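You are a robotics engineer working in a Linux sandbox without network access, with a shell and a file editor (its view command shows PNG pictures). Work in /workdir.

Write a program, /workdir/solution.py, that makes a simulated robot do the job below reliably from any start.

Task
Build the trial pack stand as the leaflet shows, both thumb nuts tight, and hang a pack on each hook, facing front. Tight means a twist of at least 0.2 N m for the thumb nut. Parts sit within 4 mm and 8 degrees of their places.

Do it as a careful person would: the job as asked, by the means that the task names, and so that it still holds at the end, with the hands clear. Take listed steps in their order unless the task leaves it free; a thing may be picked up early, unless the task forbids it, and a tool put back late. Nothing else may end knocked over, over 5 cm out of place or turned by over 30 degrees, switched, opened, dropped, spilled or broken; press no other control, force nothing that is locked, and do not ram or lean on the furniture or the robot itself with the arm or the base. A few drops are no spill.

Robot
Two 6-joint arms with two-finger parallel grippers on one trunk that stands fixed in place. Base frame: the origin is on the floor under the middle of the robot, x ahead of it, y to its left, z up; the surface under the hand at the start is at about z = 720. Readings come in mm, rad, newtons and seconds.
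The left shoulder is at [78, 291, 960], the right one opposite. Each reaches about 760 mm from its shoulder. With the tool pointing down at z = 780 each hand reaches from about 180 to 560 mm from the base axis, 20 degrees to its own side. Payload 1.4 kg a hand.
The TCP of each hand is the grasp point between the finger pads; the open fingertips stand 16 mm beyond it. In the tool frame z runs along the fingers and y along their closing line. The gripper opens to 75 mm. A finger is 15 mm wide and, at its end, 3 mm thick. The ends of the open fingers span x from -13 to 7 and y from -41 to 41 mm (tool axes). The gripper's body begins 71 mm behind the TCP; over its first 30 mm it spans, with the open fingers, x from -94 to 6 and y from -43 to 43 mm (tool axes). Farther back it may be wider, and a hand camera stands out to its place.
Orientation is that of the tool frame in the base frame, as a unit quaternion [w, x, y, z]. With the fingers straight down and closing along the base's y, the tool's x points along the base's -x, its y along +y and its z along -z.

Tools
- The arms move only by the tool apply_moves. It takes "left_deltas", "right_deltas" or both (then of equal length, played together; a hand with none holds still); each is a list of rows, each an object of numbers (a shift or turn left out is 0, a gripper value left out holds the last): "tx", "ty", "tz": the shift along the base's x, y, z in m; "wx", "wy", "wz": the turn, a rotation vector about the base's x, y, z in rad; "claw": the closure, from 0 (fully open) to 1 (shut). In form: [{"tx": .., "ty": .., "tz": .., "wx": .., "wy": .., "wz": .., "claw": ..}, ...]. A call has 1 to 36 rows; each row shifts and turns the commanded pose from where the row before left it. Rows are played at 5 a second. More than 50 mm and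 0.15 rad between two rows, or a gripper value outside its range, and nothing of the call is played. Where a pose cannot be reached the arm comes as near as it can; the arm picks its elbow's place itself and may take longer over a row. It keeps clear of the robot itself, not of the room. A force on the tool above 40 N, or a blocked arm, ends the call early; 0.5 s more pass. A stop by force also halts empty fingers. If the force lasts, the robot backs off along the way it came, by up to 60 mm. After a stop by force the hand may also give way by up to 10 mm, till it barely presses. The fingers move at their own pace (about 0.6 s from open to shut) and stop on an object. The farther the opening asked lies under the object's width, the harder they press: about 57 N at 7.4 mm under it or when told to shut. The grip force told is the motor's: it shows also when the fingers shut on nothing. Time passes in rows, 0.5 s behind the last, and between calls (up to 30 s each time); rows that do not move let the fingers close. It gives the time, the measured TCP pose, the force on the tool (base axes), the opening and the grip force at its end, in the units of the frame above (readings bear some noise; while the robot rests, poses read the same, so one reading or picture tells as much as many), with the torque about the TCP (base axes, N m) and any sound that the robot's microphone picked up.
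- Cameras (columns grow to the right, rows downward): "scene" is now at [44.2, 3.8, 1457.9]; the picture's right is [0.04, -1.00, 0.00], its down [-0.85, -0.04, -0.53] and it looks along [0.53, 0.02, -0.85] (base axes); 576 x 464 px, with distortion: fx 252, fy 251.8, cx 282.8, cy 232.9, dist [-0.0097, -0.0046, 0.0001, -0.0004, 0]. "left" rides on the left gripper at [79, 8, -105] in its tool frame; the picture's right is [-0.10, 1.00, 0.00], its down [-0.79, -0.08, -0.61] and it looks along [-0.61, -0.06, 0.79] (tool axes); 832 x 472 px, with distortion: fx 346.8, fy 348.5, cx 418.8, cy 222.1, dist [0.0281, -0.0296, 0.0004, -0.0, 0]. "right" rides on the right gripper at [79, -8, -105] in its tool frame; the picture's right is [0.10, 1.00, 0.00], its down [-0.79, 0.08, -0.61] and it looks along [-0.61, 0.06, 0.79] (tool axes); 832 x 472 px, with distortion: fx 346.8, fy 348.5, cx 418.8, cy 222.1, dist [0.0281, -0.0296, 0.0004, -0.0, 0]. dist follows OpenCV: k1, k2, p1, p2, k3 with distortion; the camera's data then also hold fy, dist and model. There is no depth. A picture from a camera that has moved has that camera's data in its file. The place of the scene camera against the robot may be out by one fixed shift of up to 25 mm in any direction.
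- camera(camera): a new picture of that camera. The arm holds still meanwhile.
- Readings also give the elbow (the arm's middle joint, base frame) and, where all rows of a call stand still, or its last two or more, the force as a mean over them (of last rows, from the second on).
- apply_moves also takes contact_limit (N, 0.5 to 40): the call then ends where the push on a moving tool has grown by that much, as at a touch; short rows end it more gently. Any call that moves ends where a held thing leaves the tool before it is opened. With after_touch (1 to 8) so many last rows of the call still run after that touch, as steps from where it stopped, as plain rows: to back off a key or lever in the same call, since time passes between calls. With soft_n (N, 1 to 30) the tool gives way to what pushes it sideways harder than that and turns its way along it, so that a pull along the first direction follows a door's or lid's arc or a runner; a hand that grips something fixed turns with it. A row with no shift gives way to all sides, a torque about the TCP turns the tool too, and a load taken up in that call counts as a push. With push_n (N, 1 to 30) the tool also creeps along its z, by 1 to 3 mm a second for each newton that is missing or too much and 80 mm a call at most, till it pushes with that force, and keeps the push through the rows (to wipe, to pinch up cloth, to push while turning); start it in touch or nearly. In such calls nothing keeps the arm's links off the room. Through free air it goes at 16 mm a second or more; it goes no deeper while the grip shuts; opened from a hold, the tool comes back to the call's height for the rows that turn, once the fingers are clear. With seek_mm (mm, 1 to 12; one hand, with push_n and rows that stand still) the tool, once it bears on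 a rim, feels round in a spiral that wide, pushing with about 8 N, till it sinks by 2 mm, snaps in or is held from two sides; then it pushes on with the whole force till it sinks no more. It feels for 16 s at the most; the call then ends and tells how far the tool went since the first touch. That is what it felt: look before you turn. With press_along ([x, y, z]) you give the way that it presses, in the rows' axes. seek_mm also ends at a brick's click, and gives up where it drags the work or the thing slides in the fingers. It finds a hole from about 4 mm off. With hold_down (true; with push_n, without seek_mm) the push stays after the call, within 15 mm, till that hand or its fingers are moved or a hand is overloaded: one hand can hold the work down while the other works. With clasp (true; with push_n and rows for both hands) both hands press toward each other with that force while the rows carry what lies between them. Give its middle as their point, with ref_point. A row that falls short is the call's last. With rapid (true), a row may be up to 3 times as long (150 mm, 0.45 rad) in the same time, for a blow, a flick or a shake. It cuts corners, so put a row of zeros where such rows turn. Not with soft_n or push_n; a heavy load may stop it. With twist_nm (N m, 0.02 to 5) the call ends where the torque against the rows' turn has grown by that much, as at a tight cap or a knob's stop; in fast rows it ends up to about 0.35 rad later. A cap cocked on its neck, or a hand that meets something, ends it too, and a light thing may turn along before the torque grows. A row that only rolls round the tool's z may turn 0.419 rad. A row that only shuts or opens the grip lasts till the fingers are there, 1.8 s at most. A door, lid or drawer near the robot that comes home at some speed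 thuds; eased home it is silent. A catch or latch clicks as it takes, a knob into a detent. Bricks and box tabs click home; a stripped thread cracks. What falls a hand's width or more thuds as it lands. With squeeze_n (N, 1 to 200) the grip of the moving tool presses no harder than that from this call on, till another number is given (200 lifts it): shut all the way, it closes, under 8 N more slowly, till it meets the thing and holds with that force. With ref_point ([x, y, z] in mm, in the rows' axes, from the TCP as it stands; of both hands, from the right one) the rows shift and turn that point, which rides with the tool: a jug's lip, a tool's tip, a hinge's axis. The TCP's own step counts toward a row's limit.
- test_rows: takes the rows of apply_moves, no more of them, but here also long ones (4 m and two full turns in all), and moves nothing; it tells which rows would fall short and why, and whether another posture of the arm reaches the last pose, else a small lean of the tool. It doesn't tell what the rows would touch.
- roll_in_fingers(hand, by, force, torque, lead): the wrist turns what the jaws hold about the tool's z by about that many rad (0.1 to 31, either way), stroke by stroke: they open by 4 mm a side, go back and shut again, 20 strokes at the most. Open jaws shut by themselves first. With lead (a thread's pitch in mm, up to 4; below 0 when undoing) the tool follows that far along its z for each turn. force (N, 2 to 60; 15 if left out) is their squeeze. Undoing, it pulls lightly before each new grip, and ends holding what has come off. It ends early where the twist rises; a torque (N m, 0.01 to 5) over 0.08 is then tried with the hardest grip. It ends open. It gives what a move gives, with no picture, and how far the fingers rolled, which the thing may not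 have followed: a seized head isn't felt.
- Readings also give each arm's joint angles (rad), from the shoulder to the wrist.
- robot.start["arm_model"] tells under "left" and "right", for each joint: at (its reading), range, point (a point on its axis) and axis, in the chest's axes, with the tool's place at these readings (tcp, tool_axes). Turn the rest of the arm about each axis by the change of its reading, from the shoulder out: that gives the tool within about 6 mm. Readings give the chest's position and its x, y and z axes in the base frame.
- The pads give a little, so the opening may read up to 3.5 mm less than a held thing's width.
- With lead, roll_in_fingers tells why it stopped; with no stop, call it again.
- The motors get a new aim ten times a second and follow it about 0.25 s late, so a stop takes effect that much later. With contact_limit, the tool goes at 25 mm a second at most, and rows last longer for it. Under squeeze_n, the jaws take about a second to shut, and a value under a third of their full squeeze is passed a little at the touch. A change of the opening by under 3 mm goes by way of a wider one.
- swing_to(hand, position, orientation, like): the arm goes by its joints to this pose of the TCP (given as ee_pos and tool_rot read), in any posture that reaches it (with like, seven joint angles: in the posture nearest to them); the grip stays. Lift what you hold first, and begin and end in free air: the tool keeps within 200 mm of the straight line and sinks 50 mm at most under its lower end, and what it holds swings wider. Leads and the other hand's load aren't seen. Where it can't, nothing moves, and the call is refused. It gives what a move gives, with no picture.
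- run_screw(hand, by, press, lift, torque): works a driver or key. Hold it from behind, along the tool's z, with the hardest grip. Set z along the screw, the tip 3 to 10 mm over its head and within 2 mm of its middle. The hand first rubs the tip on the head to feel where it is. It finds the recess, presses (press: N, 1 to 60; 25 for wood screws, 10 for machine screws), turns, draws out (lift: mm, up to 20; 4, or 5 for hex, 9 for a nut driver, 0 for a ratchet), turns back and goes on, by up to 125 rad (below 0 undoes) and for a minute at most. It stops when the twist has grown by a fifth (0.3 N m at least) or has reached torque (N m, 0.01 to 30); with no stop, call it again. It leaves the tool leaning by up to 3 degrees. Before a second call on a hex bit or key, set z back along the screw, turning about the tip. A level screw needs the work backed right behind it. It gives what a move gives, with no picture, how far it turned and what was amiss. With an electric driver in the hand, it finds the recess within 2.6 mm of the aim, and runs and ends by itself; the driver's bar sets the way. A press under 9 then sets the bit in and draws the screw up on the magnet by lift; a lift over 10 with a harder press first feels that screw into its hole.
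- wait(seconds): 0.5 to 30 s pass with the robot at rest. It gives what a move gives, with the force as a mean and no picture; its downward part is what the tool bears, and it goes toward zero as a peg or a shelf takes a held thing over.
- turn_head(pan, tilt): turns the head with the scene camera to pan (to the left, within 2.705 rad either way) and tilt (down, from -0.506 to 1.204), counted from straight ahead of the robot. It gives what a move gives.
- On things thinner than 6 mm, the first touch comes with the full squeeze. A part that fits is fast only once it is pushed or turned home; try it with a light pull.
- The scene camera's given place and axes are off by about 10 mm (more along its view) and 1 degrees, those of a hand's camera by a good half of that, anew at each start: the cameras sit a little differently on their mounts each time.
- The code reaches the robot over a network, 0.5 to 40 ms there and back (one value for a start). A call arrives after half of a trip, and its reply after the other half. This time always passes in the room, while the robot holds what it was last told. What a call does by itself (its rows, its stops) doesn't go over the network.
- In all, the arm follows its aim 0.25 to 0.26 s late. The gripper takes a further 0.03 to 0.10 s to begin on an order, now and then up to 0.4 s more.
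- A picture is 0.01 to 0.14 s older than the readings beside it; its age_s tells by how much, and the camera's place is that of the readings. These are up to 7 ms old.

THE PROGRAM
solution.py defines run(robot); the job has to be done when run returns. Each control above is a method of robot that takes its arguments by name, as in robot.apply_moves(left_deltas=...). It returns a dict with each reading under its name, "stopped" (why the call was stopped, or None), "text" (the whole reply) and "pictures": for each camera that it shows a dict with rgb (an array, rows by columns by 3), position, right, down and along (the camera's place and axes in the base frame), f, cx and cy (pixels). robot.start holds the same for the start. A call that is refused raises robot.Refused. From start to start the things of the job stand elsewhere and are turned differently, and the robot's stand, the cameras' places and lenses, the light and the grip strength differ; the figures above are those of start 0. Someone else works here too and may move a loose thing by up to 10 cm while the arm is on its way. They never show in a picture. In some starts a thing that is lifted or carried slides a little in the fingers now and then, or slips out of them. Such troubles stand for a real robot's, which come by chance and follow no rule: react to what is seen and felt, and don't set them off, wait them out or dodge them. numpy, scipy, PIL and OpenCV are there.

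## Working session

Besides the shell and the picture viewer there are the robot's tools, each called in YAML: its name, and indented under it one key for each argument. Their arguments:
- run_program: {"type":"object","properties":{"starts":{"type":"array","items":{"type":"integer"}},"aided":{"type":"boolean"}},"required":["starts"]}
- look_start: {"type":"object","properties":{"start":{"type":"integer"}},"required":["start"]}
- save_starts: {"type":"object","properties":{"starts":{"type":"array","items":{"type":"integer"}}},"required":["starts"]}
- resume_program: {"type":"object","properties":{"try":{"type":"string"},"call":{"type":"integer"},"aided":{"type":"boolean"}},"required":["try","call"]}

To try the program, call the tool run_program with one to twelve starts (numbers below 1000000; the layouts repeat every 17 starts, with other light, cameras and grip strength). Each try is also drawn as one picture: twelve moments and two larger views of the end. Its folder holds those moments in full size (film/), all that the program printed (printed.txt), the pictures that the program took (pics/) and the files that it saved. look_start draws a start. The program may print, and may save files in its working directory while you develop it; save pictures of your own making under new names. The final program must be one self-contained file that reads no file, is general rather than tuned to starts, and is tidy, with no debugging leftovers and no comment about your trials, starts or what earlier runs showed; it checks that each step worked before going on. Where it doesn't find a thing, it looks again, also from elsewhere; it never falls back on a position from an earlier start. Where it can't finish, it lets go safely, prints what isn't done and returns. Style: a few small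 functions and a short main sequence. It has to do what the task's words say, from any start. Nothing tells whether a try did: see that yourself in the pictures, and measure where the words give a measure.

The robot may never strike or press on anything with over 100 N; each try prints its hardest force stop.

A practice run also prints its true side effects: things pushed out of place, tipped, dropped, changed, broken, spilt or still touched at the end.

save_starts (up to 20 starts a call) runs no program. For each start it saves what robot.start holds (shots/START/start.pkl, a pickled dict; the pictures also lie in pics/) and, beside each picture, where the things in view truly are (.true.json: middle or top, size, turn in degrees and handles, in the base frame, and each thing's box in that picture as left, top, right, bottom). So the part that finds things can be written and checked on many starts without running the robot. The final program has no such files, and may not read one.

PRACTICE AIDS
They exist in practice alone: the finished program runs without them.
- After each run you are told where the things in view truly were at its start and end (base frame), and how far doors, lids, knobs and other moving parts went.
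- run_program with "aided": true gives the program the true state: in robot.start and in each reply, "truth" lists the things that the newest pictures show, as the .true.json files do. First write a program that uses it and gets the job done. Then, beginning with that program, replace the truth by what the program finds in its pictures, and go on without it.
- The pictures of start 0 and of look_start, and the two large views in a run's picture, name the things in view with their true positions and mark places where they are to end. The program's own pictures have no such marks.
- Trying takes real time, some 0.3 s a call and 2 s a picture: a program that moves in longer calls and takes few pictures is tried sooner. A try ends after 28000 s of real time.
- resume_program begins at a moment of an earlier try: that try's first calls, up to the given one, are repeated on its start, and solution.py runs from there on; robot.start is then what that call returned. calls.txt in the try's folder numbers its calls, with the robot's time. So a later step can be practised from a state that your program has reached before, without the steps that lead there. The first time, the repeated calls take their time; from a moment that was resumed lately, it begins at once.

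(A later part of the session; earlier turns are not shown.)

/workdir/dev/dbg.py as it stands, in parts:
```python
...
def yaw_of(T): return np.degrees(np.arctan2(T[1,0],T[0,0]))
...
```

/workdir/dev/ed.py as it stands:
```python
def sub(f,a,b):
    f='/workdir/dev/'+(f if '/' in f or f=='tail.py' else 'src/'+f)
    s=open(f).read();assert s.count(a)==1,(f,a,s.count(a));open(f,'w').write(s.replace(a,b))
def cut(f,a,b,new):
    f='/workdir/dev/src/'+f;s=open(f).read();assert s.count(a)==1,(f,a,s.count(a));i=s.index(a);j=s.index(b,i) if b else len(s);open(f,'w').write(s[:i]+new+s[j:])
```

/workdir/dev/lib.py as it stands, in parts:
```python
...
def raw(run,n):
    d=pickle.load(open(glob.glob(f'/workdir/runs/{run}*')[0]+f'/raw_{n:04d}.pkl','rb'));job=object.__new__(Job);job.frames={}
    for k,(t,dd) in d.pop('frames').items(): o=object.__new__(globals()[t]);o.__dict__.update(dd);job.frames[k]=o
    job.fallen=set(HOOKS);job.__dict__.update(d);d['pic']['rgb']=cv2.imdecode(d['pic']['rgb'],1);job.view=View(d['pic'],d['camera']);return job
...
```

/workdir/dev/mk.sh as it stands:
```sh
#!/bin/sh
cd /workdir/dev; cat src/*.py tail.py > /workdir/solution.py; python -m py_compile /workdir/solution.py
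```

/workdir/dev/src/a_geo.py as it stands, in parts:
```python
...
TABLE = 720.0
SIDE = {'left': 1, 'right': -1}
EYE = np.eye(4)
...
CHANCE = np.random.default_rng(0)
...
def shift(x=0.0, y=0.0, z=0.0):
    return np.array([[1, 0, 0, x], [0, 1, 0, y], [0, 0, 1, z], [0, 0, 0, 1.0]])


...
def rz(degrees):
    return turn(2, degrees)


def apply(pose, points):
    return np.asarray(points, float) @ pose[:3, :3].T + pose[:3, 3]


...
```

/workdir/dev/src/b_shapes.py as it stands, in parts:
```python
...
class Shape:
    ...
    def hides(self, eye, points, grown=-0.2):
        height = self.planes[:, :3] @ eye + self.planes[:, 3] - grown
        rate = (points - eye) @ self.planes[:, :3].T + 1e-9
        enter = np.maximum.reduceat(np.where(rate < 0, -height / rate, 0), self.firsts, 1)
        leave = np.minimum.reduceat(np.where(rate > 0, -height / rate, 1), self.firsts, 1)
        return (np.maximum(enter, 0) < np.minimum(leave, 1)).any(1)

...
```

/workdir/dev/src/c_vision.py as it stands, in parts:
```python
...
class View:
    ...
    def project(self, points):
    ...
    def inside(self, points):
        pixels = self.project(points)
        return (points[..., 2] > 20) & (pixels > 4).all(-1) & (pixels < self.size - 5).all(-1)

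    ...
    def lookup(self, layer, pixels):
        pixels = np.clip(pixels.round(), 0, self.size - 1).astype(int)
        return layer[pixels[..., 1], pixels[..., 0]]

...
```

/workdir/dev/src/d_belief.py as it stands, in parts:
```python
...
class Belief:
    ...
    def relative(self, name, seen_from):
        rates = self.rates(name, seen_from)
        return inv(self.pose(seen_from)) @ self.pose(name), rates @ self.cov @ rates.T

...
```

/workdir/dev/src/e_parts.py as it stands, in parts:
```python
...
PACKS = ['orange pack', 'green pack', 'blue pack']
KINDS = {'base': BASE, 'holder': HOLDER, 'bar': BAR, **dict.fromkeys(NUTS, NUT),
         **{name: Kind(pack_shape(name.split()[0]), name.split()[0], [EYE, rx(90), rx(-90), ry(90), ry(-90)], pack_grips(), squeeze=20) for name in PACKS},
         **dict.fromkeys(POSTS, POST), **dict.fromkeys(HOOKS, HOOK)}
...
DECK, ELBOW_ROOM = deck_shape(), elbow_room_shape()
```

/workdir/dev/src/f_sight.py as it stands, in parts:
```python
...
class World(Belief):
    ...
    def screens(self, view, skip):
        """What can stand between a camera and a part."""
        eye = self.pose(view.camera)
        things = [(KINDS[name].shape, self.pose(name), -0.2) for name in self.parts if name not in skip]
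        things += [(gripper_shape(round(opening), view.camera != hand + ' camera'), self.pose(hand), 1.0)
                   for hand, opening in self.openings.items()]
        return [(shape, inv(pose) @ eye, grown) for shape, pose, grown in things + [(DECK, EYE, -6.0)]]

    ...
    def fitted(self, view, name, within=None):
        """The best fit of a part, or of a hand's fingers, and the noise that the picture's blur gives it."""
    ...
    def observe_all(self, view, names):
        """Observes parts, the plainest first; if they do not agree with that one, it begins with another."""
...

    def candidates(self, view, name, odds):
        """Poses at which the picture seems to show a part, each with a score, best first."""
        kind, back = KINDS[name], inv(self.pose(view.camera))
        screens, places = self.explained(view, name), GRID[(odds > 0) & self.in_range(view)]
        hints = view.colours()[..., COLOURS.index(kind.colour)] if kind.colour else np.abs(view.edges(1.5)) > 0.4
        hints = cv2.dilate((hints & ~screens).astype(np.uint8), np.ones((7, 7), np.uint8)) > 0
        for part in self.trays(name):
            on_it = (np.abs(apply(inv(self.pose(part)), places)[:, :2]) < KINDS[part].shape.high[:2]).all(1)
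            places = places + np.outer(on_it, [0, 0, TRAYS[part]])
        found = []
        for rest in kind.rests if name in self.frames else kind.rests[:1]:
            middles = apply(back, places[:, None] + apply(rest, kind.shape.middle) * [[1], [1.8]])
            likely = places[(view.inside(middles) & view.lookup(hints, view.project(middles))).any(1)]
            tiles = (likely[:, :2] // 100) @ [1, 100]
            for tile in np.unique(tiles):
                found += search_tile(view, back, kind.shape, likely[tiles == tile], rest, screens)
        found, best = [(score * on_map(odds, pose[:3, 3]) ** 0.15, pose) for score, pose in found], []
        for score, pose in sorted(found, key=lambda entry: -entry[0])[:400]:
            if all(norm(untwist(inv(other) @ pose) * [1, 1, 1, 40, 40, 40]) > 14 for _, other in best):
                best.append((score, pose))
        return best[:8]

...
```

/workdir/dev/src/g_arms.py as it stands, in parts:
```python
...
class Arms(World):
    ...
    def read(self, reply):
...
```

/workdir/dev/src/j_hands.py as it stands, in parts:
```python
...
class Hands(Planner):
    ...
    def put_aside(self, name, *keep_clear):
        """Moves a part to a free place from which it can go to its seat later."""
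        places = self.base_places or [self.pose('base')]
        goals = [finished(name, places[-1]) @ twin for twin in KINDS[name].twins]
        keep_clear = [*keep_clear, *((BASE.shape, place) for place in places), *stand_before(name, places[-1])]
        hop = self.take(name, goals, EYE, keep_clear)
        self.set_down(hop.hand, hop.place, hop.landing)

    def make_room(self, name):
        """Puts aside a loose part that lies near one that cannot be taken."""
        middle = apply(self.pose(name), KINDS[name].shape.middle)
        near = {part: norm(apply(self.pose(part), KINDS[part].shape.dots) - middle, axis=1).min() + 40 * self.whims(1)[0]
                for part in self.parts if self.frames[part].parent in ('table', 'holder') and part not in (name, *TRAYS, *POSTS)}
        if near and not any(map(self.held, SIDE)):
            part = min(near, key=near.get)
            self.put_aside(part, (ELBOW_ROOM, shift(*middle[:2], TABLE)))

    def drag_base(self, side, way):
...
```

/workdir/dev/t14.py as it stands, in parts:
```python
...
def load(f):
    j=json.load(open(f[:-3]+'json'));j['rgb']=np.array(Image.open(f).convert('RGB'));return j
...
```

```bash
cd /workdir/dev; cp -r src bak/src_049; python3 - <<'E'
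from ed import sub
sub('f_sight.py',"""        for rest in kind.rests if name in self.frames else kind.rests[:1]:
""","""        for rest in self.rests(name):
""")
sub('f_sight.py',"""    def candidates(self, view, name, odds):
""","""    def rests(self, name):
        \"\"\"How a part may lie: upright at first, later also toppled, and upside down only after a fall.\"\"\"
        if name not in self.frames:
            return KINDS[name].rests[:1]
        return [rest for rest in KINDS[name].rests if name in self.fallen or rest[2, 2] > -0.5]

    def candidates(self, view, name, odds):
""")
sub('j_hands.py',"""        if near and not any(map(self.held, SIDE)):
            part = min(near, key=near.get)
            self.put_aside(part, (ELBOW_ROOM, shift(*middle[:2], TABLE)))
""","""        if min(near.values(), default=np.inf) < 150 and not any(map(self.held, SIDE)):
            self.put_aside(min(near, key=near.get), (ELBOW_ROOM, shift(*middle[:2], TABLE)))
""")
E
cat script.py; ./mk.sh
```

```text
whole(job,'survey','take_stock','set_base','clear_stand')
```

run_program:
  starts: [30,31,32,33,24,44]
  aided: true

```text
start 30: the program ran to its end; ended at 1278 s after 898 calls; force stops 0; side effects: none; picture: runs/050_start30/film.png
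truly, at the start (base frame, mm): stand base middle [553.0, 88.0, 739.0], turned -114.0 degrees; stand post middle [651.0, -196.0, 809.0], turned -104.0 degrees; stand post middle [632.0, -274.0, 809.0], turned -104.0 degrees; crossbar middle [397.0, 107.0, 731.0], turned -92.0 degrees; display hook middle [563.0, -163.0, 755.0], turned -104.0 degrees; vitamin d pack middle [507.0, 368.0, 767.0], turned -83.0 degrees; display hook middle [551.0, -213.0, 755.0], turned -104.0 degrees; probiotic pack middle [305.0, 268.0, 767.0], turned -114.0 degrees; display hook middle [538.0, -264.0, 755.0], turned -104.0 degrees; melatonin pack middle [354.0, 247.0, 767.0], turned -79.0 degrees; thumb nut middle [306.0, 36.0, 728.0], turned 60.0 degrees; thumb nut middle [297.0, -110.0, 728.0], turned 154.0 degrees; magnesium bottle middle [325.0, -475.0, 764.0], turned -80.0 degrees; turmeric bottle middle [415.0, -475.0, 763.0], turned -65.0 degrees; biotin bottle middle [355.0, -390.0, 758.0], turned -105.0 degrees; ginkgo bottle middle [455.0, -390.0, 761.0], turned -90.0 degrees
truly, at the end (base frame, mm): stand base middle [408.0, 4.0, 739.0], turned -92.0 degrees; stand post middle [441.0, 126.0, 807.0], turned -3.0 degrees; stand post middle [434.0, -118.0, 807.0], turned -93.0 degrees; crossbar middle [438.0, 3.0, 869.0], turned -92.0 degrees; display hook middle [412.0, 80.0, 868.0], turned -92.0 degrees; vitamin d pack middle [412.0, 80.0, 825.0], turned -92.0 degrees; display hook middle [410.0, 6.0, 868.0], turned -92.0 degrees; probiotic pack middle [407.0, 6.0, 825.0], turned -92.0 degrees; display hook middle [407.0, -69.0, 868.0], turned -92.0 degrees; melatonin pack middle [406.0, -69.0, 825.0], turned -92.0 degrees; thumb nut middle [441.0, 126.0, 886.0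], turned -123.0 degrees; thumb nut middle [434.0, -118.0, 886.0], turned 174.0 degrees; magnesium bottle middle [325.0, -475.0, 764.0], turned -80.0 degrees; biotin bottle middle [355.0, -390.0, 758.0], turned -105.0 degrees; brown carton left bottom flap middle [345.0, -630.0, 728.0], turned to 0.0 degrees (shut 90.0, open 0.0); turmeric bottle middle [415.0, -475.0, 763.0], turned -65.0 degrees
truly, parts that move: brown carton left bottom flap turns from 90 (shut) to 0 (open) degrees: 0 at the start, 0 to 0 on the way, 0 at the end
Setback: the fingers cannot be made out.
The first nut is tight: it bears 0.40 N m.
The second nut is tight: it bears 0.38 N m.
The stand is built and the packs hang on it.
calls 898 time 1441

start 31: the program ran to its end; ended at 1493 s after 1077 calls; force stops 0; side effects: none; picture: runs/050_start31/film.png
truly, at the start (base frame, mm): stand base middle [530.0, 11.0, 739.0], turned 98.0 degrees; stand post middle [521.0, -270.0, 809.0], turned -115.0 degrees; stand post middle [488.0, -343.0, 809.0], turned -115.0 degrees; crossbar middle [380.0, -4.0, 731.0], turned 84.0 degrees; display hook middle [441.0, -221.0, 755.0], turned -115.0 degrees; vitamin d pack middle [302.0, 285.0, 767.0], turned 169.0 degrees; display hook middle [420.0, -268.0, 755.0], turned -115.0 degrees; probiotic pack middle [419.0, 284.0, 767.0], turned -64.0 degrees; display hook middle [398.0, -315.0, 755.0], turned -115.0 degrees; melatonin pack middle [488.0, 205.0, 767.0], turned -66.0 degrees; thumb nut middle [392.0, 182.0, 728.0], turned 18.0 degrees; thumb nut middle [272.0, -154.0, 728.0], turned -80.0 degrees; parts holder middle [450.0, -282.0, 742.0], turned -115.0 degrees; biotin bottle middle [305.0, -440.0, 758.0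], turned -105.0 degrees; ginkgo bottle middle [405.0, -440.0, 761.0], turned -90.0 degrees; turmeric bottle middle [365.0, -525.0, 763.0], turned -65.0 degrees
truly, at the end (base frame, mm): stand base middle [408.0, 10.0, 739.0], turned -93.0 degrees; stand post middle [444.0, 130.0, 807.0], turned -4.0 degrees; stand post middle [432.0, -113.0, 807.0], turned -94.0 degrees; crossbar middle [438.0, 9.0, 869.0], turned 87.0 degrees; display hook middle [413.0, 84.0, 868.0], turned -93.0 degrees; vitamin d pack middle [414.0, 84.0, 826.0], turned -93.0 degrees; display hook middle [410.0, 11.0, 868.0], turned -93.0 degrees; probiotic pack middle [410.0, 10.0, 825.0], turned -93.0 degrees; display hook middle [407.0, -63.0, 868.0], turned -93.0 degrees; melatonin pack middle [405.0, -63.0, 825.0], turned -93.0 degrees; thumb nut middle [443.0, 130.0, 886.0], turned 169.0 degrees; thumb nut middle [432.0, -113.0, 886.0], turned -10.0 degrees; magnesium bottle middle [275.0, -525.0, 764.0], turned -80.0 degrees; biotin bottle middle [305.0, -440.0, 758.0], turned -105.0 degrees; turmeric bottle middle [365.0, -525.0, 763.0], turned -65.0 degrees; brown carton left bottom flap middle [295.0, -680.0, 728.0], turned to 0.0 degrees (shut 90.0, open 0.0)
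truly, parts that move: brown carton left bottom flap turns from 90 (shut) to 0 (open) degrees: 0 at the start, 0 to 0 on the way, 0 at the end
The first nut is tight: it bears 0.37 N m.
Setback: the second nut has not come tight.
The second nut is tight: it bears 0.34 N m.
The stand is built and the packs hang on it.
calls 1077 time 1610

start 32: the program ran to its end; ended at 1396 s after 1042 calls; force stops 0; side effects: none; picture: runs/050_start32/film.png
truly, at the start (base frame, mm): stand base middle [608.0, -3.0, 739.0], turned -178.0 degrees; stand post middle [625.0, -197.0, 809.0], turned -99.0 degrees; stand post middle [613.0, -276.0, 809.0], turned -99.0 degrees; crossbar middle [434.0, -33.0, 731.0], turned -88.0 degrees; display hook middle [535.0, -170.0, 755.0], turned -99.0 degrees; vitamin d pack middle [355.0, 305.0, 767.0], turned -147.0 degrees; display hook middle [527.0, -222.0, 755.0], turned -99.0 degrees; probiotic pack middle [361.0, 229.0, 767.0], turned -131.0 degrees; display hook middle [518.0, -273.0, 755.0], turned -99.0 degrees; melatonin pack middle [513.0, 260.0, 767.0], turned -60.0 degrees; thumb nut middle [437.0, 239.0, 728.0], turned -24.0 degrees; thumb nut middle [351.0, 71.0, 728.0], turned -43.0 degrees; magnesium bottle middle [375.0, -475.0, 764.0], turned -80.0 degrees; biotin bottle middle [405.0, -390.0, 758.0], turned -105.0 degrees; turmeric bottle middle [465.0, -475.0, 763.0], turned -65.0 degrees; brown carton left bottom flap middle [395.0, -630.0, 728.0], turned to 0.0 degrees (shut 90.0, open 0.0)
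truly, at the end (base frame, mm): stand base middle [410.0, 18.0, 739.0], turned -94.0 degrees; stand post middle [449.0, 137.0, 807.0], turned -6.0 degrees; stand post middle [431.0, -106.0, 807.0], turned -97.0 degrees; crossbar middle [440.0, 16.0, 869.0], turned -94.0 degrees; display hook middle [417.0, 93.0, 868.0], turned -94.0 degrees; vitamin d pack middle [415.0, 93.0, 825.0], turned -94.0 degrees; display hook middle [412.0, 19.0, 868.0], turned -94.0 degrees; probiotic pack middle [409.0, 19.0, 825.0], turned -94.0 degrees; display hook middle [406.0, -56.0, 868.0], turned -94.0 degrees; melatonin pack middle [404.0, -56.0, 825.0], turned -94.0 degrees; thumb nut middle [449.0, 137.0, 886.0], turned -32.0 degrees; thumb nut middle [431.0, -106.0, 886.0], turned 22.0 degrees; magnesium bottle middle [375.0, -475.0, 764.0], turned -80.0 degrees; biotin bottle middle [405.0, -390.0, 758.0], turned -105.0 degrees; brown carton left bottom flap middle [395.0, -630.0, 728.0], turned to 0.0 degrees (shut 90.0, open 0.0); brown carton front bottom flap middle [391.0, -660.0, 722.0], turned to 0.0 degrees (shut 90.0, open 0.0)
truly, parts that move: brown carton left bottom flap turns from 90 (shut) to 0 (open) degrees: 0 at the start, 0 to 0 on the way, 0 at the end; brown carton front bottom flap turns from 90 (shut) to 0 (open) degrees: 0 at the start, 0 to 0 on the way, 0 at the end
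Setback: the second nut is not where it was.
The first nut is tight: it bears 0.37 N m.
The second nut is tight: it bears 0.38 N m.
The stand is built and the packs hang on it.
calls 1042 time 1528

start 33: the program ran to its end; ended at 1267 s after 879 calls; force stops 0; side effects: none; picture: runs/050_start33/film.png
truly, at the start (base frame, mm): stand base middle [491.0, 66.0, 739.0], turned -116.0 degrees; stand post middle [525.0, -186.0, 809.0], turned -104.0 degrees; stand post middle [506.0, -263.0, 809.0], turned -104.0 degrees; crossbar middle [323.0, 79.0, 731.0], turned -84.0 degrees; display hook middle [437.0, -152.0, 755.0], turned -104.0 degrees; vitamin d pack middle [396.0, 267.0, 767.0], turned 40.0 degrees; display hook middle [425.0, -202.0, 755.0], turned -104.0 degrees; probiotic pack middle [328.0, 263.0, 767.0], turned -104.0 degrees; display hook middle [412.0, -253.0, 755.0], turned -104.0 degrees; melatonin pack middle [498.0, 278.0, 767.0], turned -78.0 degrees; thumb nut middle [268.0, 158.0, 728.0], turned 10.0 degrees; thumb nut middle [265.0, 27.0, 728.0], turned 4.0 degrees; turmeric bottle middle [365.0, -475.0, 763.0], turned -65.0 degrees; magnesium bottle middle [275.0, -475.0, 764.0], turned -80.0 degrees; cranberry bottle middle [455.0, -475.0, 762.0], turned -98.0 degrees; ginkgo bottle middle [405.0, -390.0, 761.0], turned -90.0 degrees
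truly, at the end (base frame, mm): stand base middle [411.0, 46.0, 739.0], turned -97.0 degrees; stand post middle [457.0, 163.0, 807.0], turned -9.0 degrees; stand post middle [425.0, -79.0, 807.0], turned -100.0 degrees; crossbar middle [441.0, 42.0, 869.0], turned -97.0 degrees; display hook middle [422.0, 121.0, 868.0], turned -97.0 degrees; vitamin d pack middle [422.0, 121.0, 825.0], turned -98.0 degrees; display hook middle [413.0, 46.0, 868.0], turned -97.0 degrees; probiotic pack middle [413.0, 46.0, 825.0], turned -98.0 degrees; display hook middle [404.0, -26.0, 868.0], turned -97.0 degrees; melatonin pack middle [403.0, -26.0, 825.0], turned -98.0 degrees; thumb nut middle [457.0, 163.0, 886.0], turned 84.0 degrees; thumb nut middle [425.0, -79.0, 886.0], turned 8.0 degrees; magnesium bottle middle [275.0, -475.0, 764.0], turned -80.0 degrees; biotin bottle middle [305.0, -390.0, 758.0], turned -105.0 degrees; turmeric bottle middle [365.0, -475.0, 763.0], turned -65.0 degrees; brown carton left bottom flap middle [295.0, -630.0, 728.0], turned to 0.0 degrees (shut 90.0, open 0.0)
truly, parts that move: brown carton left bottom flap turns from 90 (shut) to 0 (open) degrees: 0 at the start, 0 to 0 on the way, 0 at the end
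The first nut is tight: it bears 0.53 N m.
The second nut is tight: it bears 0.42 N m.
The stand is built and the packs hang on it.
calls 879 time 1443

start 24: the program ran to its end; ended at 1680 s after 1220 calls; force stops 0; side effects: none; picture: runs/050_start24/film.png
truly, at the start (base frame, mm): stand base middle [420.0, 123.0, 739.0], turned 80.0 degrees; stand post middle [471.0, -107.0, 809.0], turned -66.0 degrees; stand post middle [504.0, -179.0, 809.0], turned -66.0 degrees; crossbar middle [274.0, 142.0, 731.0], turned -81.0 degrees; display hook middle [347.0, -83.0, 727.0], turned -141.0 degrees; vitamin d pack middle [391.0, 462.0, 767.0], turned -15.0 degrees; display hook middle [402.0, -182.0, 755.0], turned -66.0 degrees; probiotic pack middle [196.0, 243.0, 767.0], turned -45.0 degrees; display hook middle [424.0, -229.0, 755.0], turned -66.0 degrees; melatonin pack middle [426.0, 312.0, 767.0], turned -94.0 degrees; thumb nut middle [205.0, 139.0, 728.0], turned -4.0 degrees; thumb nut middle [249.0, -34.0, 728.0], turned -143.0 degrees; parts holder middle [433.0, -168.0, 742.0], turned -66.0 degrees; biotin bottle middle [255.0, -340.0, 758.0], turned -105.0 degrees; ginkgo bottle middle [355.0, -340.0, 761.0], turned -90.0 degrees; leaflet middle [658.0, 26.0, 853.0], turned -89.0 degrees
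truly, at the end (base frame, mm): stand base middle [408.0, 101.0, 739.0], turned -108.0 degrees; stand post middle [474.0, 208.0, 807.0], turned -20.0 degrees; stand post middle [399.0, -24.0, 807.0], turned -20.0 degrees; crossbar middle [436.0, 91.0, 869.0], turned -108.0 degrees; display hook middle [431.0, 169.0, 868.0], turned -108.0 degrees; vitamin d pack middle [431.0, 170.0, 825.0], turned -108.0 degrees; display hook middle [409.0, 101.0, 868.0], turned -108.0 degrees; probiotic pack middle [408.0, 102.0, 825.0], turned 72.0 degrees; display hook middle [386.0, 30.0, 868.0], turned -108.0 degrees; melatonin pack middle [385.0, 30.0, 825.0], turned -108.0 degrees; thumb nut middle [474.0, 208.0, 886.0], turned -19.0 degrees; thumb nut middle [399.0, -24.0, 886.0], turned -118.0 degrees; magnesium bottle middle [225.0, -425.0, 764.0], turned -80.0 degrees; brown carton left bottom flap middle [245.0, -580.0, 728.0], turned to 0.0 degrees (shut 90.0, open 0.0); turmeric bottle middle [315.0, -425.0, 763.0], turned -65.0 degrees; brown carton front bottom flap middle [241.0, -610.0, 722.0], turned to 0.0 degrees (shut 90.0, open 0.0)
truly, parts that move: brown carton left bottom flap turns from 90 (shut) to 0 (open) degrees: 0 at the start, 0 to 0 on the way, 0 at the end; brown carton front bottom flap turns from 90 (shut) to 0 (open) degrees: 0 at the start, 0 to 0 on the way, 0 at the end
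The first nut is tight: it bears 0.39 N m.
The second nut is tight: it bears 0.42 N m.
The stand is built and the packs hang on it.
calls 1220 time 1915

start 44: the program ran to its end; ended at 1472 s after 1058 calls; force stops 0; side effects: none; picture: runs/050_start44/film.png
truly, at the start (base frame, mm): stand base middle [446.0, 56.0, 739.0], turned 76.0 degrees; stand post middle [389.0, -181.0, 809.0], turned -104.0 degrees; stand post middle [370.0, -259.0, 809.0], turned -104.0 degrees; crossbar middle [268.0, 68.0, 731.0], turned -89.0 degrees; display hook middle [301.0, -147.0, 755.0], turned -104.0 degrees; vitamin d pack middle [352.0, 393.0, 767.0], turned -40.0 degrees; display hook middle [289.0, -197.0, 755.0], turned -104.0 degrees; probiotic pack middle [184.0, 240.0, 767.0], turned -118.0 degrees; display hook middle [276.0, -248.0, 755.0], turned -104.0 degrees; melatonin pack middle [433.0, 268.0, 767.0], turned -106.0 degrees; thumb nut middle [318.0, 160.0, 728.0], turned -170.0 degrees; thumb nut middle [197.0, -55.0, 728.0], turned 65.0 degrees; parts holder middle [322.0, -205.0, 742.0], turned -104.0 degrees; ginkgo bottle middle [355.0, -390.0, 761.0], turned -90.0 degrees; biotin bottle middle [255.0, -390.0, 758.0], turned -105.0 degrees; leaflet middle [678.0, 64.0, 853.0], turned -89.0 degrees
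truly, at the end (base frame, mm): stand base middle [409.0, 32.0, 739.0], turned -96.0 degrees; stand post middle [450.0, 150.0, 807.0], turned -98.0 degrees; stand post middle [427.0, -93.0, 807.0], turned -98.0 degrees; crossbar middle [438.0, 29.0, 869.0], turned -95.0 degrees; display hook middle [416.0, 104.0, 868.0], turned -95.0 degrees; vitamin d pack middle [417.0, 104.0, 825.0], turned -96.0 degrees; display hook middle [410.0, 33.0, 868.0], turned -95.0 degrees; probiotic pack middle [408.0, 33.0, 825.0], turned -96.0 degrees; display hook middle [403.0, -40.0, 868.0], turned -95.0 degrees; melatonin pack middle [401.0, -40.0, 825.0], turned -96.0 degrees; thumb nut middle [450.0, 150.0, 886.0], turned -112.0 degrees; thumb nut middle [426.0, -93.0, 886.0], turned -99.0 degrees; magnesium bottle middle [225.0, -475.0, 764.0], turned -80.0 degrees; biotin bottle middle [255.0, -390.0, 758.0], turned -105.0 degrees; turmeric bottle middle [315.0, -475.0, 763.0], turned -65.0 degrees; brown carton left bottom flap middle [245.0, -630.0, 728.0], turned to 0.0 degrees (shut 90.0, open 0.0)
truly, parts that move: brown carton left bottom flap turns from 90 (shut) to 0 (open) degrees: 0 at the start, 0 to 0 on the way, 0 at the end
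The first nut is tight: it bears 0.35 N m.
The second nut is tight: it bears 0.40 N m.
The stand is built and the packs hang on it.
calls 1058 time 1615
```

```bash
cd /workdir/dev; ./lg 050_start24 . 170 | grep -n -i 'green\|grep:' | head -70
```

```text
18:#8 spot green pack
100:#71 locate green pack
102:#74 spot green pack 
105: #77 left basb:86 barb:82 grep:68 sup85
107:#77 spot green pack 
109:#77 spot green pack 
113: #82 right holh:72 grep:0 sech:79 thih:83 rigp:77 lefp:79
115:#82 spot green pack 
121:#87 spot green pack 
127:#92 spot green pack 
133:#97 spot green pack 
138:#100 spot green pack 
141: #103 left basb:87 barb:83 grep:68 sup86
143:#103 spot green pack 
145:#103 examine green pack 
147: #106 left basb:89 grep:80 barb:92 secn:77 sup81
156: #109 left basb:74 barb:84 grep:70 firh:72 firn:85 secn:81 sup86
157: #112 left basb:72 barb:72 holh:76 lefp:64 grep:70 firn:82 firh:74 sup82
159: #121 left basb:77 holh:81 barb:77 lefp:63 firh:78 secn:90 firn:83 grep:71 sup80
189: #170 left basb:67 grep:78 blup:92 secn:93 firn:87 sup46
190: #172 left basb:58 grep:76 sup35
196: #181 left basb:85 orap:72 barb:83 grep:87 firn:89 sup85
207: #202 left basb:78 grep:83 barb:81 orap:89 sup80
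239: #257 left basb:93 grep:83 firn:91 sup82
244: #260 left basb:64 grep:84 firn:92 firh:81 sup45
245: #264 left basb:67 grep:85 firn:91 firh:75 sup67
246: #274 left firn:87 basb:64 grep:84 sup68
247: #276 left basb:67 grep:87 firn:85 sup70
248: #278 left basb:66 firn:86 grep:87 sup72
249: #280 left basb:67 firn:83 grep:93 sup72
250: #282 left basb:65 firn:82 grep:93 sup73
251: #284 left basb:65 firn:81 grep:93 sup71
255: #289 left basb:94 holh:84 grep:79 firn:90 sup84
282: #316 right basb:81 grep:81 firh:54 lefp:68 firn:78 sup77
358: #420 left basb:95 grep:80 barb:67 lefp:75 sup79
395: #462 left basb:95 barb:78 grep:78 rigp:78 lefp:73 sup85
407: #468 left basb:80 grep:79 blup:96 secn:87 firn:77 sup74
408: #471 left grep:79 basb:82 secn:88 firn:71 blup:94 sup73
410: #481 left grep:80 basb:79 blup:0 secn:87 firn:95 sup80
415: #485 left basb:85 grep:72 lefp:75 firn:95 sup80
417: #493 left basb:72 grep:74 firn:88 sup45
421: #496 left basb:88 grep:80 lefp:74 firn:83 barb:83 sup87
422: #499 left basb:79 grep:82 lefp:64 firn:74 sup80
424: #509 left basb:82 grep:77 lefp:70 firn:82 sup80
429: #513 left grep:74 basb:89 barb:70 firh:69 lefp:65 firn:82 sup86
552: #931 left basb:85 orap:83 barb:54 lefp:76 firh:75 grep:70 sup90
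564: #949 left grep:71 basb:89 barb:69 firh:79 lefp:72 sup84
577: #973 left grep:72 basb:87 barb:71 firh:62 firn:83 lefp:80 sup87
595: #992 right grep:72 basb:89 barb:57 sech:74 firh:84 lefp:87 firn:89 sup80
608: #1015 right grep:76 basb:86 barb:65 sech:77 firh:73 lefp:81 firn:86 sup66
625: #1032 right grep:74 basb:92 thih:81 barb:63 sech:78 firh:86 secn:87 firn:90 sup55
672:==== checkpoint green pack call 1100
673:#1100 fit green pack
674:#1100 fetch green pack
675:#1100 plan green pack [-43. 13.9 6.7] 
676:#1100 grasp green pack left grip(p-40 w48 b0)
678: #1103 left basb:78 grep:82 orap:90 sup90
679: #1106 left basb:76 grep:81 sup73
681: #1118 left basb:77 grep:0 blup:96 orap:84 sup51
682: #1119 left basb:79 grep:0 blup:97 orap:- sup72
683: #1120 left blup:98 basb:79 grep:0 orap:- sup80
684:#1120 plan green pack [-43. 13.9 6.7] 
688: #1123 left basb:67 grep:0 sup61
689: #1124 left grep:0 basb:70 sup64
690: #1125 left basb:74 grep:0 sup68
692: #1131 left grep:85 basb:84 sup86
693:#1131 plan green pack [-43. 13.9 6.7] 
694:#1131 grasp green pack left grip(p40 w48 b13)
696: #1134 left basb:73 orap:75 grep:83 barb:85 lefp:74 firh:85 sech:87 firn:76 sup80
697: #1138 left basb:75 grep:81 orap:74 lefp:68 barb:84 sech:91 firh:92 sup82
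```

View /workdir/runs/050_start24/film.png

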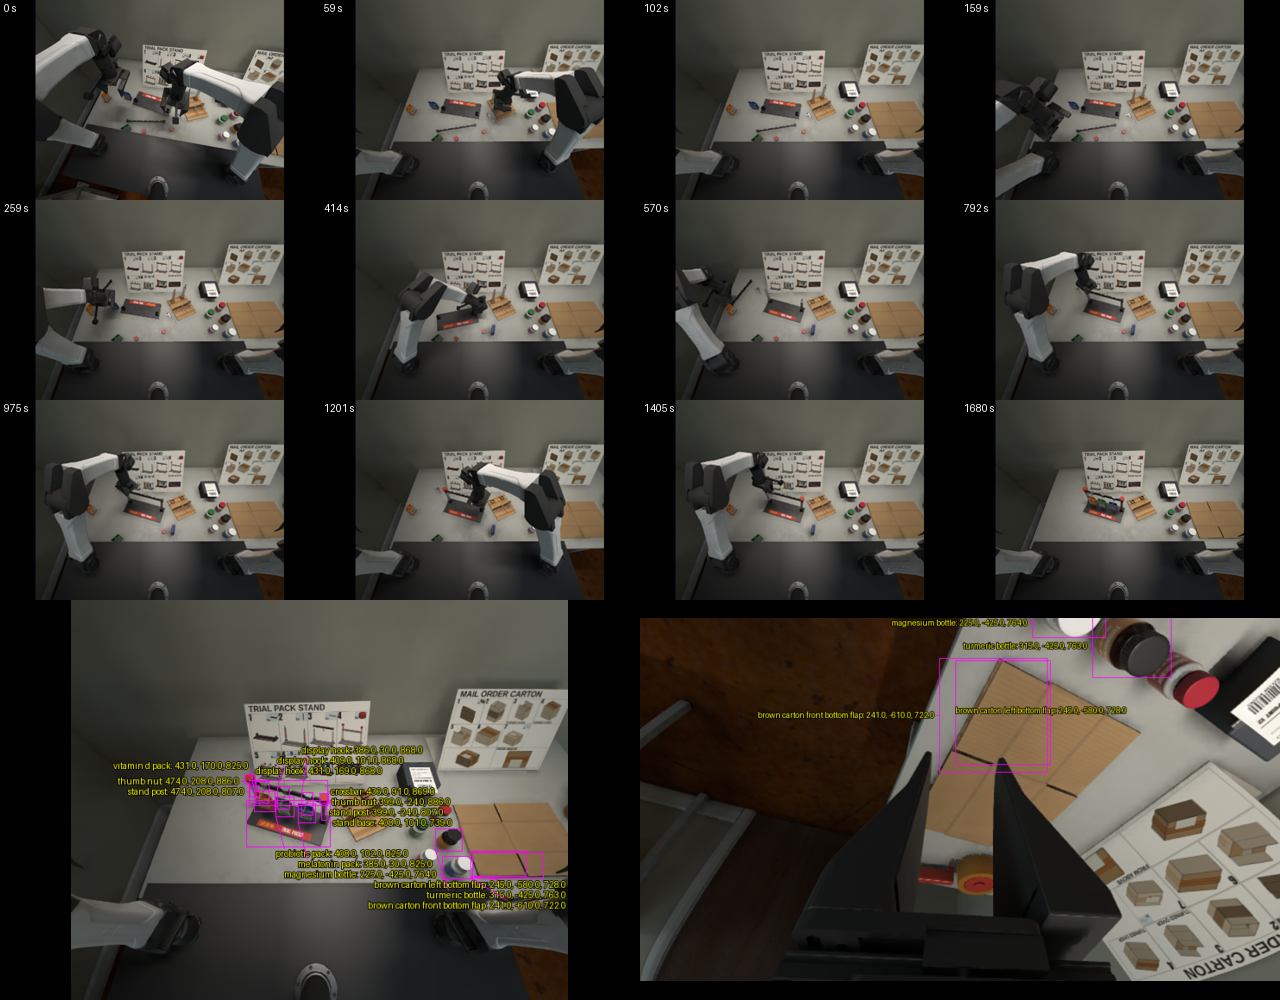

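```bash
cd /workdir/dev; ./lg 050_start24 'checkpoint green' 150 | tail -62 | head -60 | grep -v 'step\|GLANCE\|sink' ; cat > /tmp/lab.py <<'E'
import sys;sys.path.insert(0,'/workdir/dev')
from lib import *
run=sys.argv[1];name=sys.argv[2]+' pack';ims=[]
for n in map(int,sys.argv[3:]):
    j=raw(run,n);v=j.view
    j.observe_all(v,j.names)
    pose=j.relative(name,v.camera)[0];eye=inv(pose)[:3,3];side=EYE if eye[1]<0 else rz(180)
    pts=apply(pose@side,[(x,-10.1,z) for z in (17.5,38.5) for x in range(-12,13,2)])
    px=v.project(pts);low,mid=v.lookup(v.image,px).reshape(2,-1).mean(1)
    print(n,eye.round(),'cos %.2f'%(abs(eye[1])/norm(eye)),low,mid)
    c=v.project(apply(pose,(0,0,45)));h=int(60*v.focal[0]/norm(eye))+5
    im=cv2.getRectSubPix(j.pic['rgb'],(2*h,2*h),tuple(map(float,c)));s=400/(2*h);im=cv2.resize(im,(400,400),interpolation=cv2.INTER_CUBIC)
    for p in px: cv2.circle(im,tuple(((p-c+h)*s).astype(int).tolist()),1,(255,0,0),-1)
    ims.append(im)
cv2.imwrite('/tmp/a.png',np.hstack(ims)[...,::-1])
E
python3 /tmp/lab.py 050_start24 green 106 109 1131 1134
```

```text
 #1153 left holh:83 basb:84 orap:88 grep:62 rigp:73 lefp:73 barb:94 firn:71 firh:75 secn:- sup79
 #1157 left basb:80 orap:85 grep:62 rigp:77 lefp:70 barb:91 firn:70 firh:77 secn:67 thih:- sup76
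 #1159 left basb:78 orap:85 grep:62 rigp:70 lefp:70 barb:87 firn:80 firh:72 secn:82 thih:82 sup73
 #1161 left basb:78 orap:84 grep:65 rigp:76 lefp:67 barb:86 firn:78 thih:86 secn:88 firh:76 sup76
 #1164 left basb:79 orap:84 grep:66 rigp:75 lefp:69 barb:86 firn:77 thih:83 secn:78 firh:80 sech:87 sup77
 #1168 left basb:76 orap:81 grep:59 rigp:74 barb:78 lefp:83 firn:66 thih:83 secn:78 firh:73 sech:70 sup72
#1168 release left 
#1168 let_go left grip(p40 w48 b13)
 #1171 left holh:80 orap:87 grep:83 basb:80 barb:88 rigp:83 lefp:73 sech:74 firn:85 thih:76 secn:84 firh:79 sup73
 TRUE green pack [408.0, 102.0, 825.0] 72.0 2 err [-1. 0.4 0.4] -107.7
REL green pack [ 0.5 -0.3 -0. 0.6 -0.2 0.3] sd [0.9 0.9 0.5 0.7 0.6 1.1]
==== checkpoint blue pack call 1171
#1171 fit blue pack
#1171 fetch blue pack
#1171 plan blue pack [-43.1 13.7 6.9] 
#1171 grasp blue pack left grip(p40 w48 b13)
#1171 travel left [257.5 -43.2 827.3] 
 #1174 left holh:81 blup:89 rigp:-
 #1178 left holh:78 blup:85
#1189 check_load left
 #1190 left holh:80 blup:74
#1190 plan blue pack [-43.1 13.7 6.9] 
#1190 present left
#1190 travel left [319.8 50.4 844.7]
#1192 check_load left
 #1193 left holh:83 basb:87 orap:79 grep:82 blup:74 barb:83 firh:69 lefp:82 firn:77 sech:79 rigp:- sup81
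 #1196 left orap:78 basb:84 grep:79 blup:74 firh:68 barb:83 lefp:84 firn:81 sech:75 rigp:- sup77
 #1201 left orap:78 grep:79 basb:81 blup:73 firh:67 barb:85 lefp:83 firn:82 sech:68 rigp:83 sup75
 #1204 left orap:75 basb:80 grep:80 blup:74 firh:69 barb:82 rigp:87 lefp:72 sech:71 firn:73 sup76
 #1207 left orap:76 basb:82 grep:78 blup:71 rigp:85 firh:75 barb:81 sech:80 thih:86 firn:69 lefp:71 sup77
 #1212 left grep:74 basb:77 orap:70 blup:66 rigp:89 barb:80 firh:73 thih:84 sech:73 sup71
#1212 release left 
#1212 let_go left grip(p40 w48 b13)
 #1215 left holh:84 orap:80 grep:83 blup:86 basb:74 barb:76 rigp:85 firh:69 thih:79 firn:74 sech:85 lefp:82 secn:77 sup69
 TRUE blue pack [385.0, 30.0, 825.0] -108.0 1 err [-1.7 0.9 0.5] -107.3
REL blue pack [ 0.1 -0.7 0. 0.7 -0. 0.5] sd [1. 1. 0.5 0.7 0.7 1.1]
#1215 inspect
#1215 travel left [335.1 120.5 924.4] 
 #1218 left holh:82 blup:87 orap:90 grep:84 barb:78 basb:78 lefp:73 sech:87 rigp:76 secn:86 firn:89 firh:76 thih:83 sup76
 ray az -18 el -36 d 250
#1218 travel left [ 135.2 506.7 1000. ]
 bar on base [434.7 92.4 869.5] -107.8 tilt 0.2 True
 first nut on left post [473. 209.1 885.7] -109.5 tilt 0.7 True
 second nut on right post [398.3 -24.7 886. ] -111.4 tilt 0.8 True
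 orange pack on first hook [428.7 171.3 825.7] -107.7 tilt 1.9 True
 green pack on second hook [406.7 103.2 825.6] -108.0 tilt 2.1 True
 blue pack on third hook [383.4 31. 825.4] -107.9 tilt 1.9 True
 left post on base [472.6 209. 806.3] -109.8 tilt 0.1 True
 right post on base [398.2 -24.8 807. ] -111.1 tilt 0.3 True
 first hook on bar [430.1 170.7 867.4] -107.9 tilt 1.2 True
106 [-62. 125. 377.] cos 0.31 76.58036 55.529697
109 [ 17. -95.  99.] cos 0.69 56.043564 53.904602
1131 [  9. -46. 231.] cos 0.19 76.295616 91.73328
1134 [  -9. -189.  137.] cos 0.81 63.29172 81.48302
```

View /tmp/a.png

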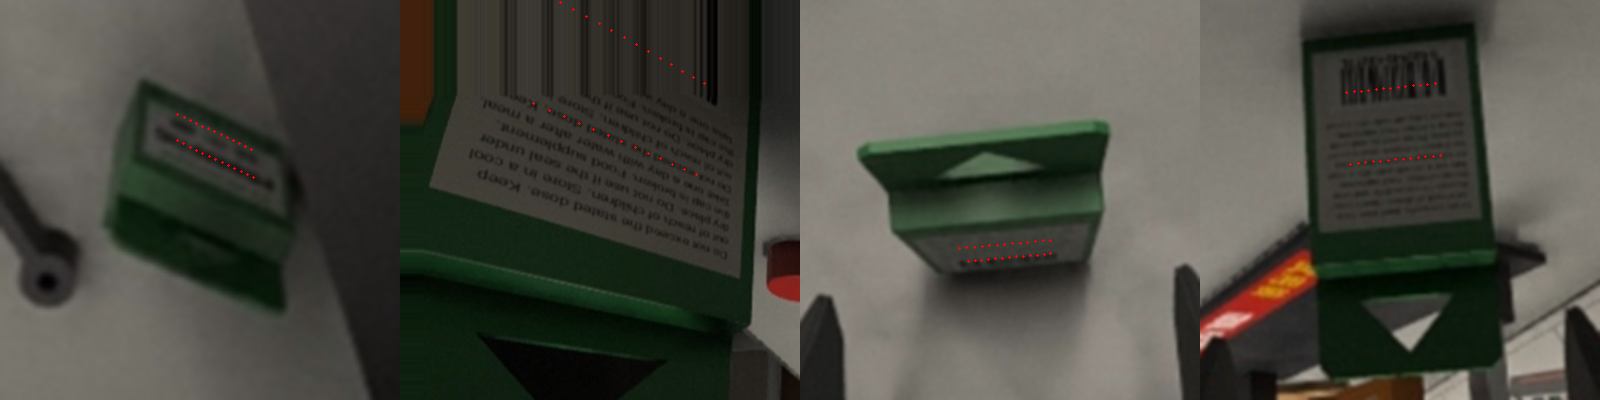

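```bash
cd /workdir/dev; ./lg 050_start24 '#103 examine' 150 | head -14; python3 /tmp/lab.py 050_start24 green 112 121 170 181; cat > /tmp/labs.py <<'E'
import sys;sys.path.insert(0,'/workdir/dev')
from lib import *
import re
TN={'orange pack':'vitamin d pack','green pack':'probiotic pack','blue pack':'melatonin pack'}
out=[]
for run in sys.argv[2:]:
    log=open(f'/workdir/runs/{run}/log.txt').read();cnt=0
    for m in re.finditer(r'   #(\d+) \w+ camera (.*)',log):
        sc={k:int(v) for k,v in re.findall(r'(\w+):(\d+)',m.group(2))}
        names=[n for n in PACKS if sc.get(n[:3]+'p',0)>=55]
        if not names or CHANCE.uniform()>0.45: continue
        j=raw(run+'/..',0) if 0 else raw(run+'/',int(m.group(1)));v=j.view
        for name in names:
            fit=j.fitted(v,name)[0];t=[t for t in j.truth if t['name']==TN[name]]
            if not fit or fit.score<0.5 or not t: continue
            pose=fit.pose;eye=inv(pose)[:3,3];side=EYE if eye[1]<0 else rz(180)
            W=j.pose(v.camera)@pose
            if W[2,2]<0.9: continue
            d=abs((yaw_of(W@side)-t[0]['yaw']+180)%360-180)
            g=np.stack(np.meshgrid(np.arange(-24,24.1,.5),[-10.1],np.arange(66,-0.1,-.5),indexing='ij'),-1)[:,0].transpose(1,0,2)
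            pts=apply(pose@side,g);px=v.project(pts)
            ok=v.inside(pts)
            for shape,back,grown in j.screens(v,[name]): ok&=~shape.hides(back[:3,3],apply(back,pts.reshape(-1,3)),grown).reshape(ok.shape)
            patch=cv2.remap(v.image,px.astype(np.float32),None,cv2.INTER_LINEAR)
            out.append(dict(run=run,n=int(m.group(1)),name=name,eye=eye,front=d<90,d=d,patch=np.clip(patch,0,255).astype(np.uint8),ok=ok,score=fit.score))
    print(run,len(out),flush=True)
pickle.dump(out,open(sys.argv[1],'wb'))
E
(timeout 560 python3 /tmp/labs.py /tmp/labs1.pkl 050_start24 050_start30 050_start31 050_start32 050_start33 050_start44 & timeout 560 python3 /tmp/labs.py /tmp/labs2.pkl 049_start19 049_start25 049_start29 048_start9 048_start11 045_start0 045_start5 ; wait) 2>&1 | tail -20
```

```text
#103 examine green pack 
#103 travel left [180.4 188.3 987. ] 
 #106 left basb:89 grep:80 barb:92 secn:77 sup81
 ray az 70 el -67 d 358
==== checkpoint set_base call 106
#106 set_base
#106 base_way
#106 put_aside bar
#106 plan bar [0. 0. 0.] 
#106 grasp bar left grip(p40 w6 b7)
#106 travel left [265.4 187.1 788.6] 
 #109 left basb:74 barb:84 grep:70 firh:72 firn:85 secn:81 sup86
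 #112 left basb:72 barb:72 holh:76 lefp:64 grep:70 firn:82 firh:74 sup82
#120 check_load left
112 [ -2. -82.  68.] cos 0.77 44.349663 64.50301
121 [-18. -73.  93.] cos 0.61 69.04216 70.8634
170 [  1. -98. 132.] cos 0.59 46.513123 65.23245
181 [ 110. -138.  244.] cos 0.46 164.82098 139.51572
Traceback (most recent call last):
  File "/tmp/labs.py", line 12, in <module>
    j=raw(run+'/..',0) if 0 else raw(run+'/',int(m.group(1)));v=j.view
                                 ~~~^^^^^^^^^^^^^^^^^^^^^^^^^
  File "/workdir/dev/lib.py", line 14, in raw
    d=pickle.load(open(glob.glob(f'/workdir/runs/{run}*')[0]+f'/raw_{n:04d}.pkl','rb'));job=object.__new__(Job);job.frames={}
                  ~~~~^^^^^^^^^^^^^^^^^^^^^^^^^^^^^^^^^^^^^^^^^^^^^^^^^^^^^^^^^^^^^^^^
NotADirectoryError: [Errno 20] Not a directory: '/workdir/runs/049_start19/raw_0551.pkl/raw_0014.pkl'
Traceback (most recent call last):
  File "/tmp/labs.py", line 12, in <module>
    j=raw(run+'/..',0) if 0 else raw(run+'/',int(m.group(1)));v=j.view
                                 ~~~^^^^^^^^^^^^^^^^^^^^^^^^^
  File "/workdir/dev/lib.py", line 14, in raw
    d=pickle.load(open(glob.glob(f'/workdir/runs/{run}*')[0]+f'/raw_{n:04d}.pkl','rb'));job=object.__new__(Job);job.frames={}
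                  ~~~~^^^^^^^^^^^^^^^^^^^^^^^^^^^^^^^^^^^^^^^^^^^^^^^^^^^^^^^^^^^^^^^^
NotADirectoryError: [Errno 20] Not a directory: '/workdir/runs/050_start24/raw_1093.pkl/raw_0019.pkl'
```

View /tmp/a.png

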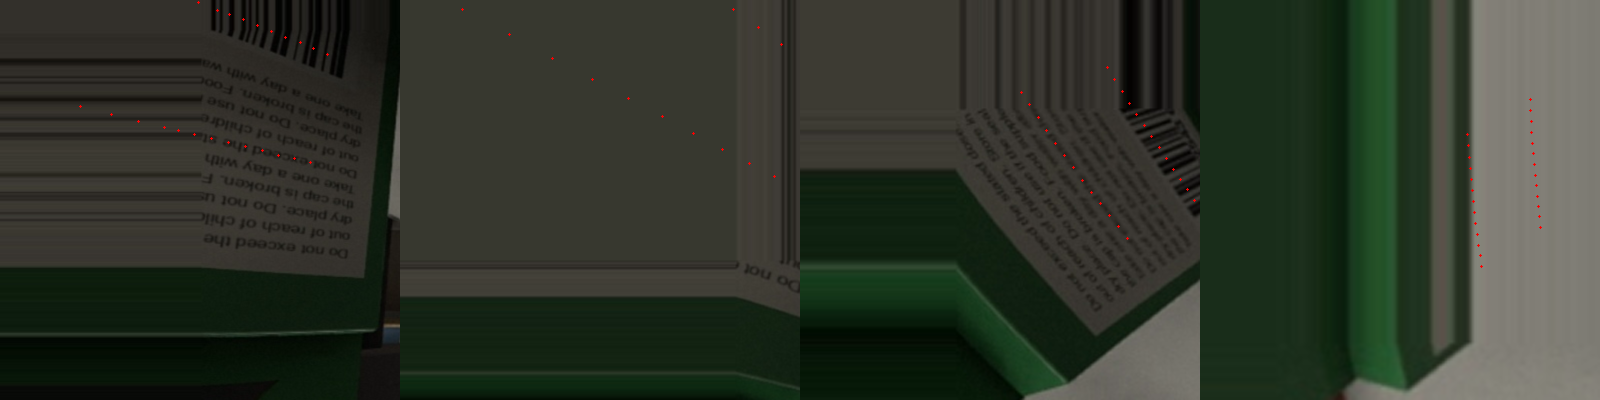

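```bash
cd /workdir/dev; sed -i "s|j=raw(run+'/..',0) if 0 else raw(run+'/',int(m.group(1)))|j=raw(run,int(m.group(1)))|" /tmp/labs.py
(timeout 560 python3 /tmp/labs.py /tmp/labs1.pkl 050_start24 050_start30 050_start31 050_start32 050_start33 050_start44 & timeout 560 python3 /tmp/labs.py /tmp/labs2.pkl 049_start19 049_start25 049_start29 048_start9 048_start11 045_start0 045_start5 ; wait) 2>&1 | tail -4
cat > /tmp/l2.py <<'E'
import pickle,numpy as np,cv2
D=pickle.load(open('/tmp/labs1.pkl','rb'))+pickle.load(open('/tmp/labs2.pkl','rb'))
rows=[]
for front in (True,False):
    r=[]
    for nm in ('orange','green','blue'):
        S=[d for d in D if d['front']==front and d['name'].startswith(nm) and d['ok'][20:125,15:-15].all()]
        S.sort(key=lambda d:np.linalg.norm(d['eye'])**2/abs(d['eye'][1]))
        print(front,nm,len(S))
        for k in (0,.3,.6,.8,.95): r.append(S[int(k*len(S))]['patch'] if S else np.zeros_like(D[0]['patch']))
    rows.append(np.hstack(r))
cv2.imwrite('/tmp/a.png',np.vstack(rows)[...,::-1])
E
python3 /tmp/l2.py
```

```text
048_start11 439
050_start44 512
045_start0 532
045_start5 611
True orange 182
True green 178
True blue 153
False orange 26
False green 97
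False blue 40
```

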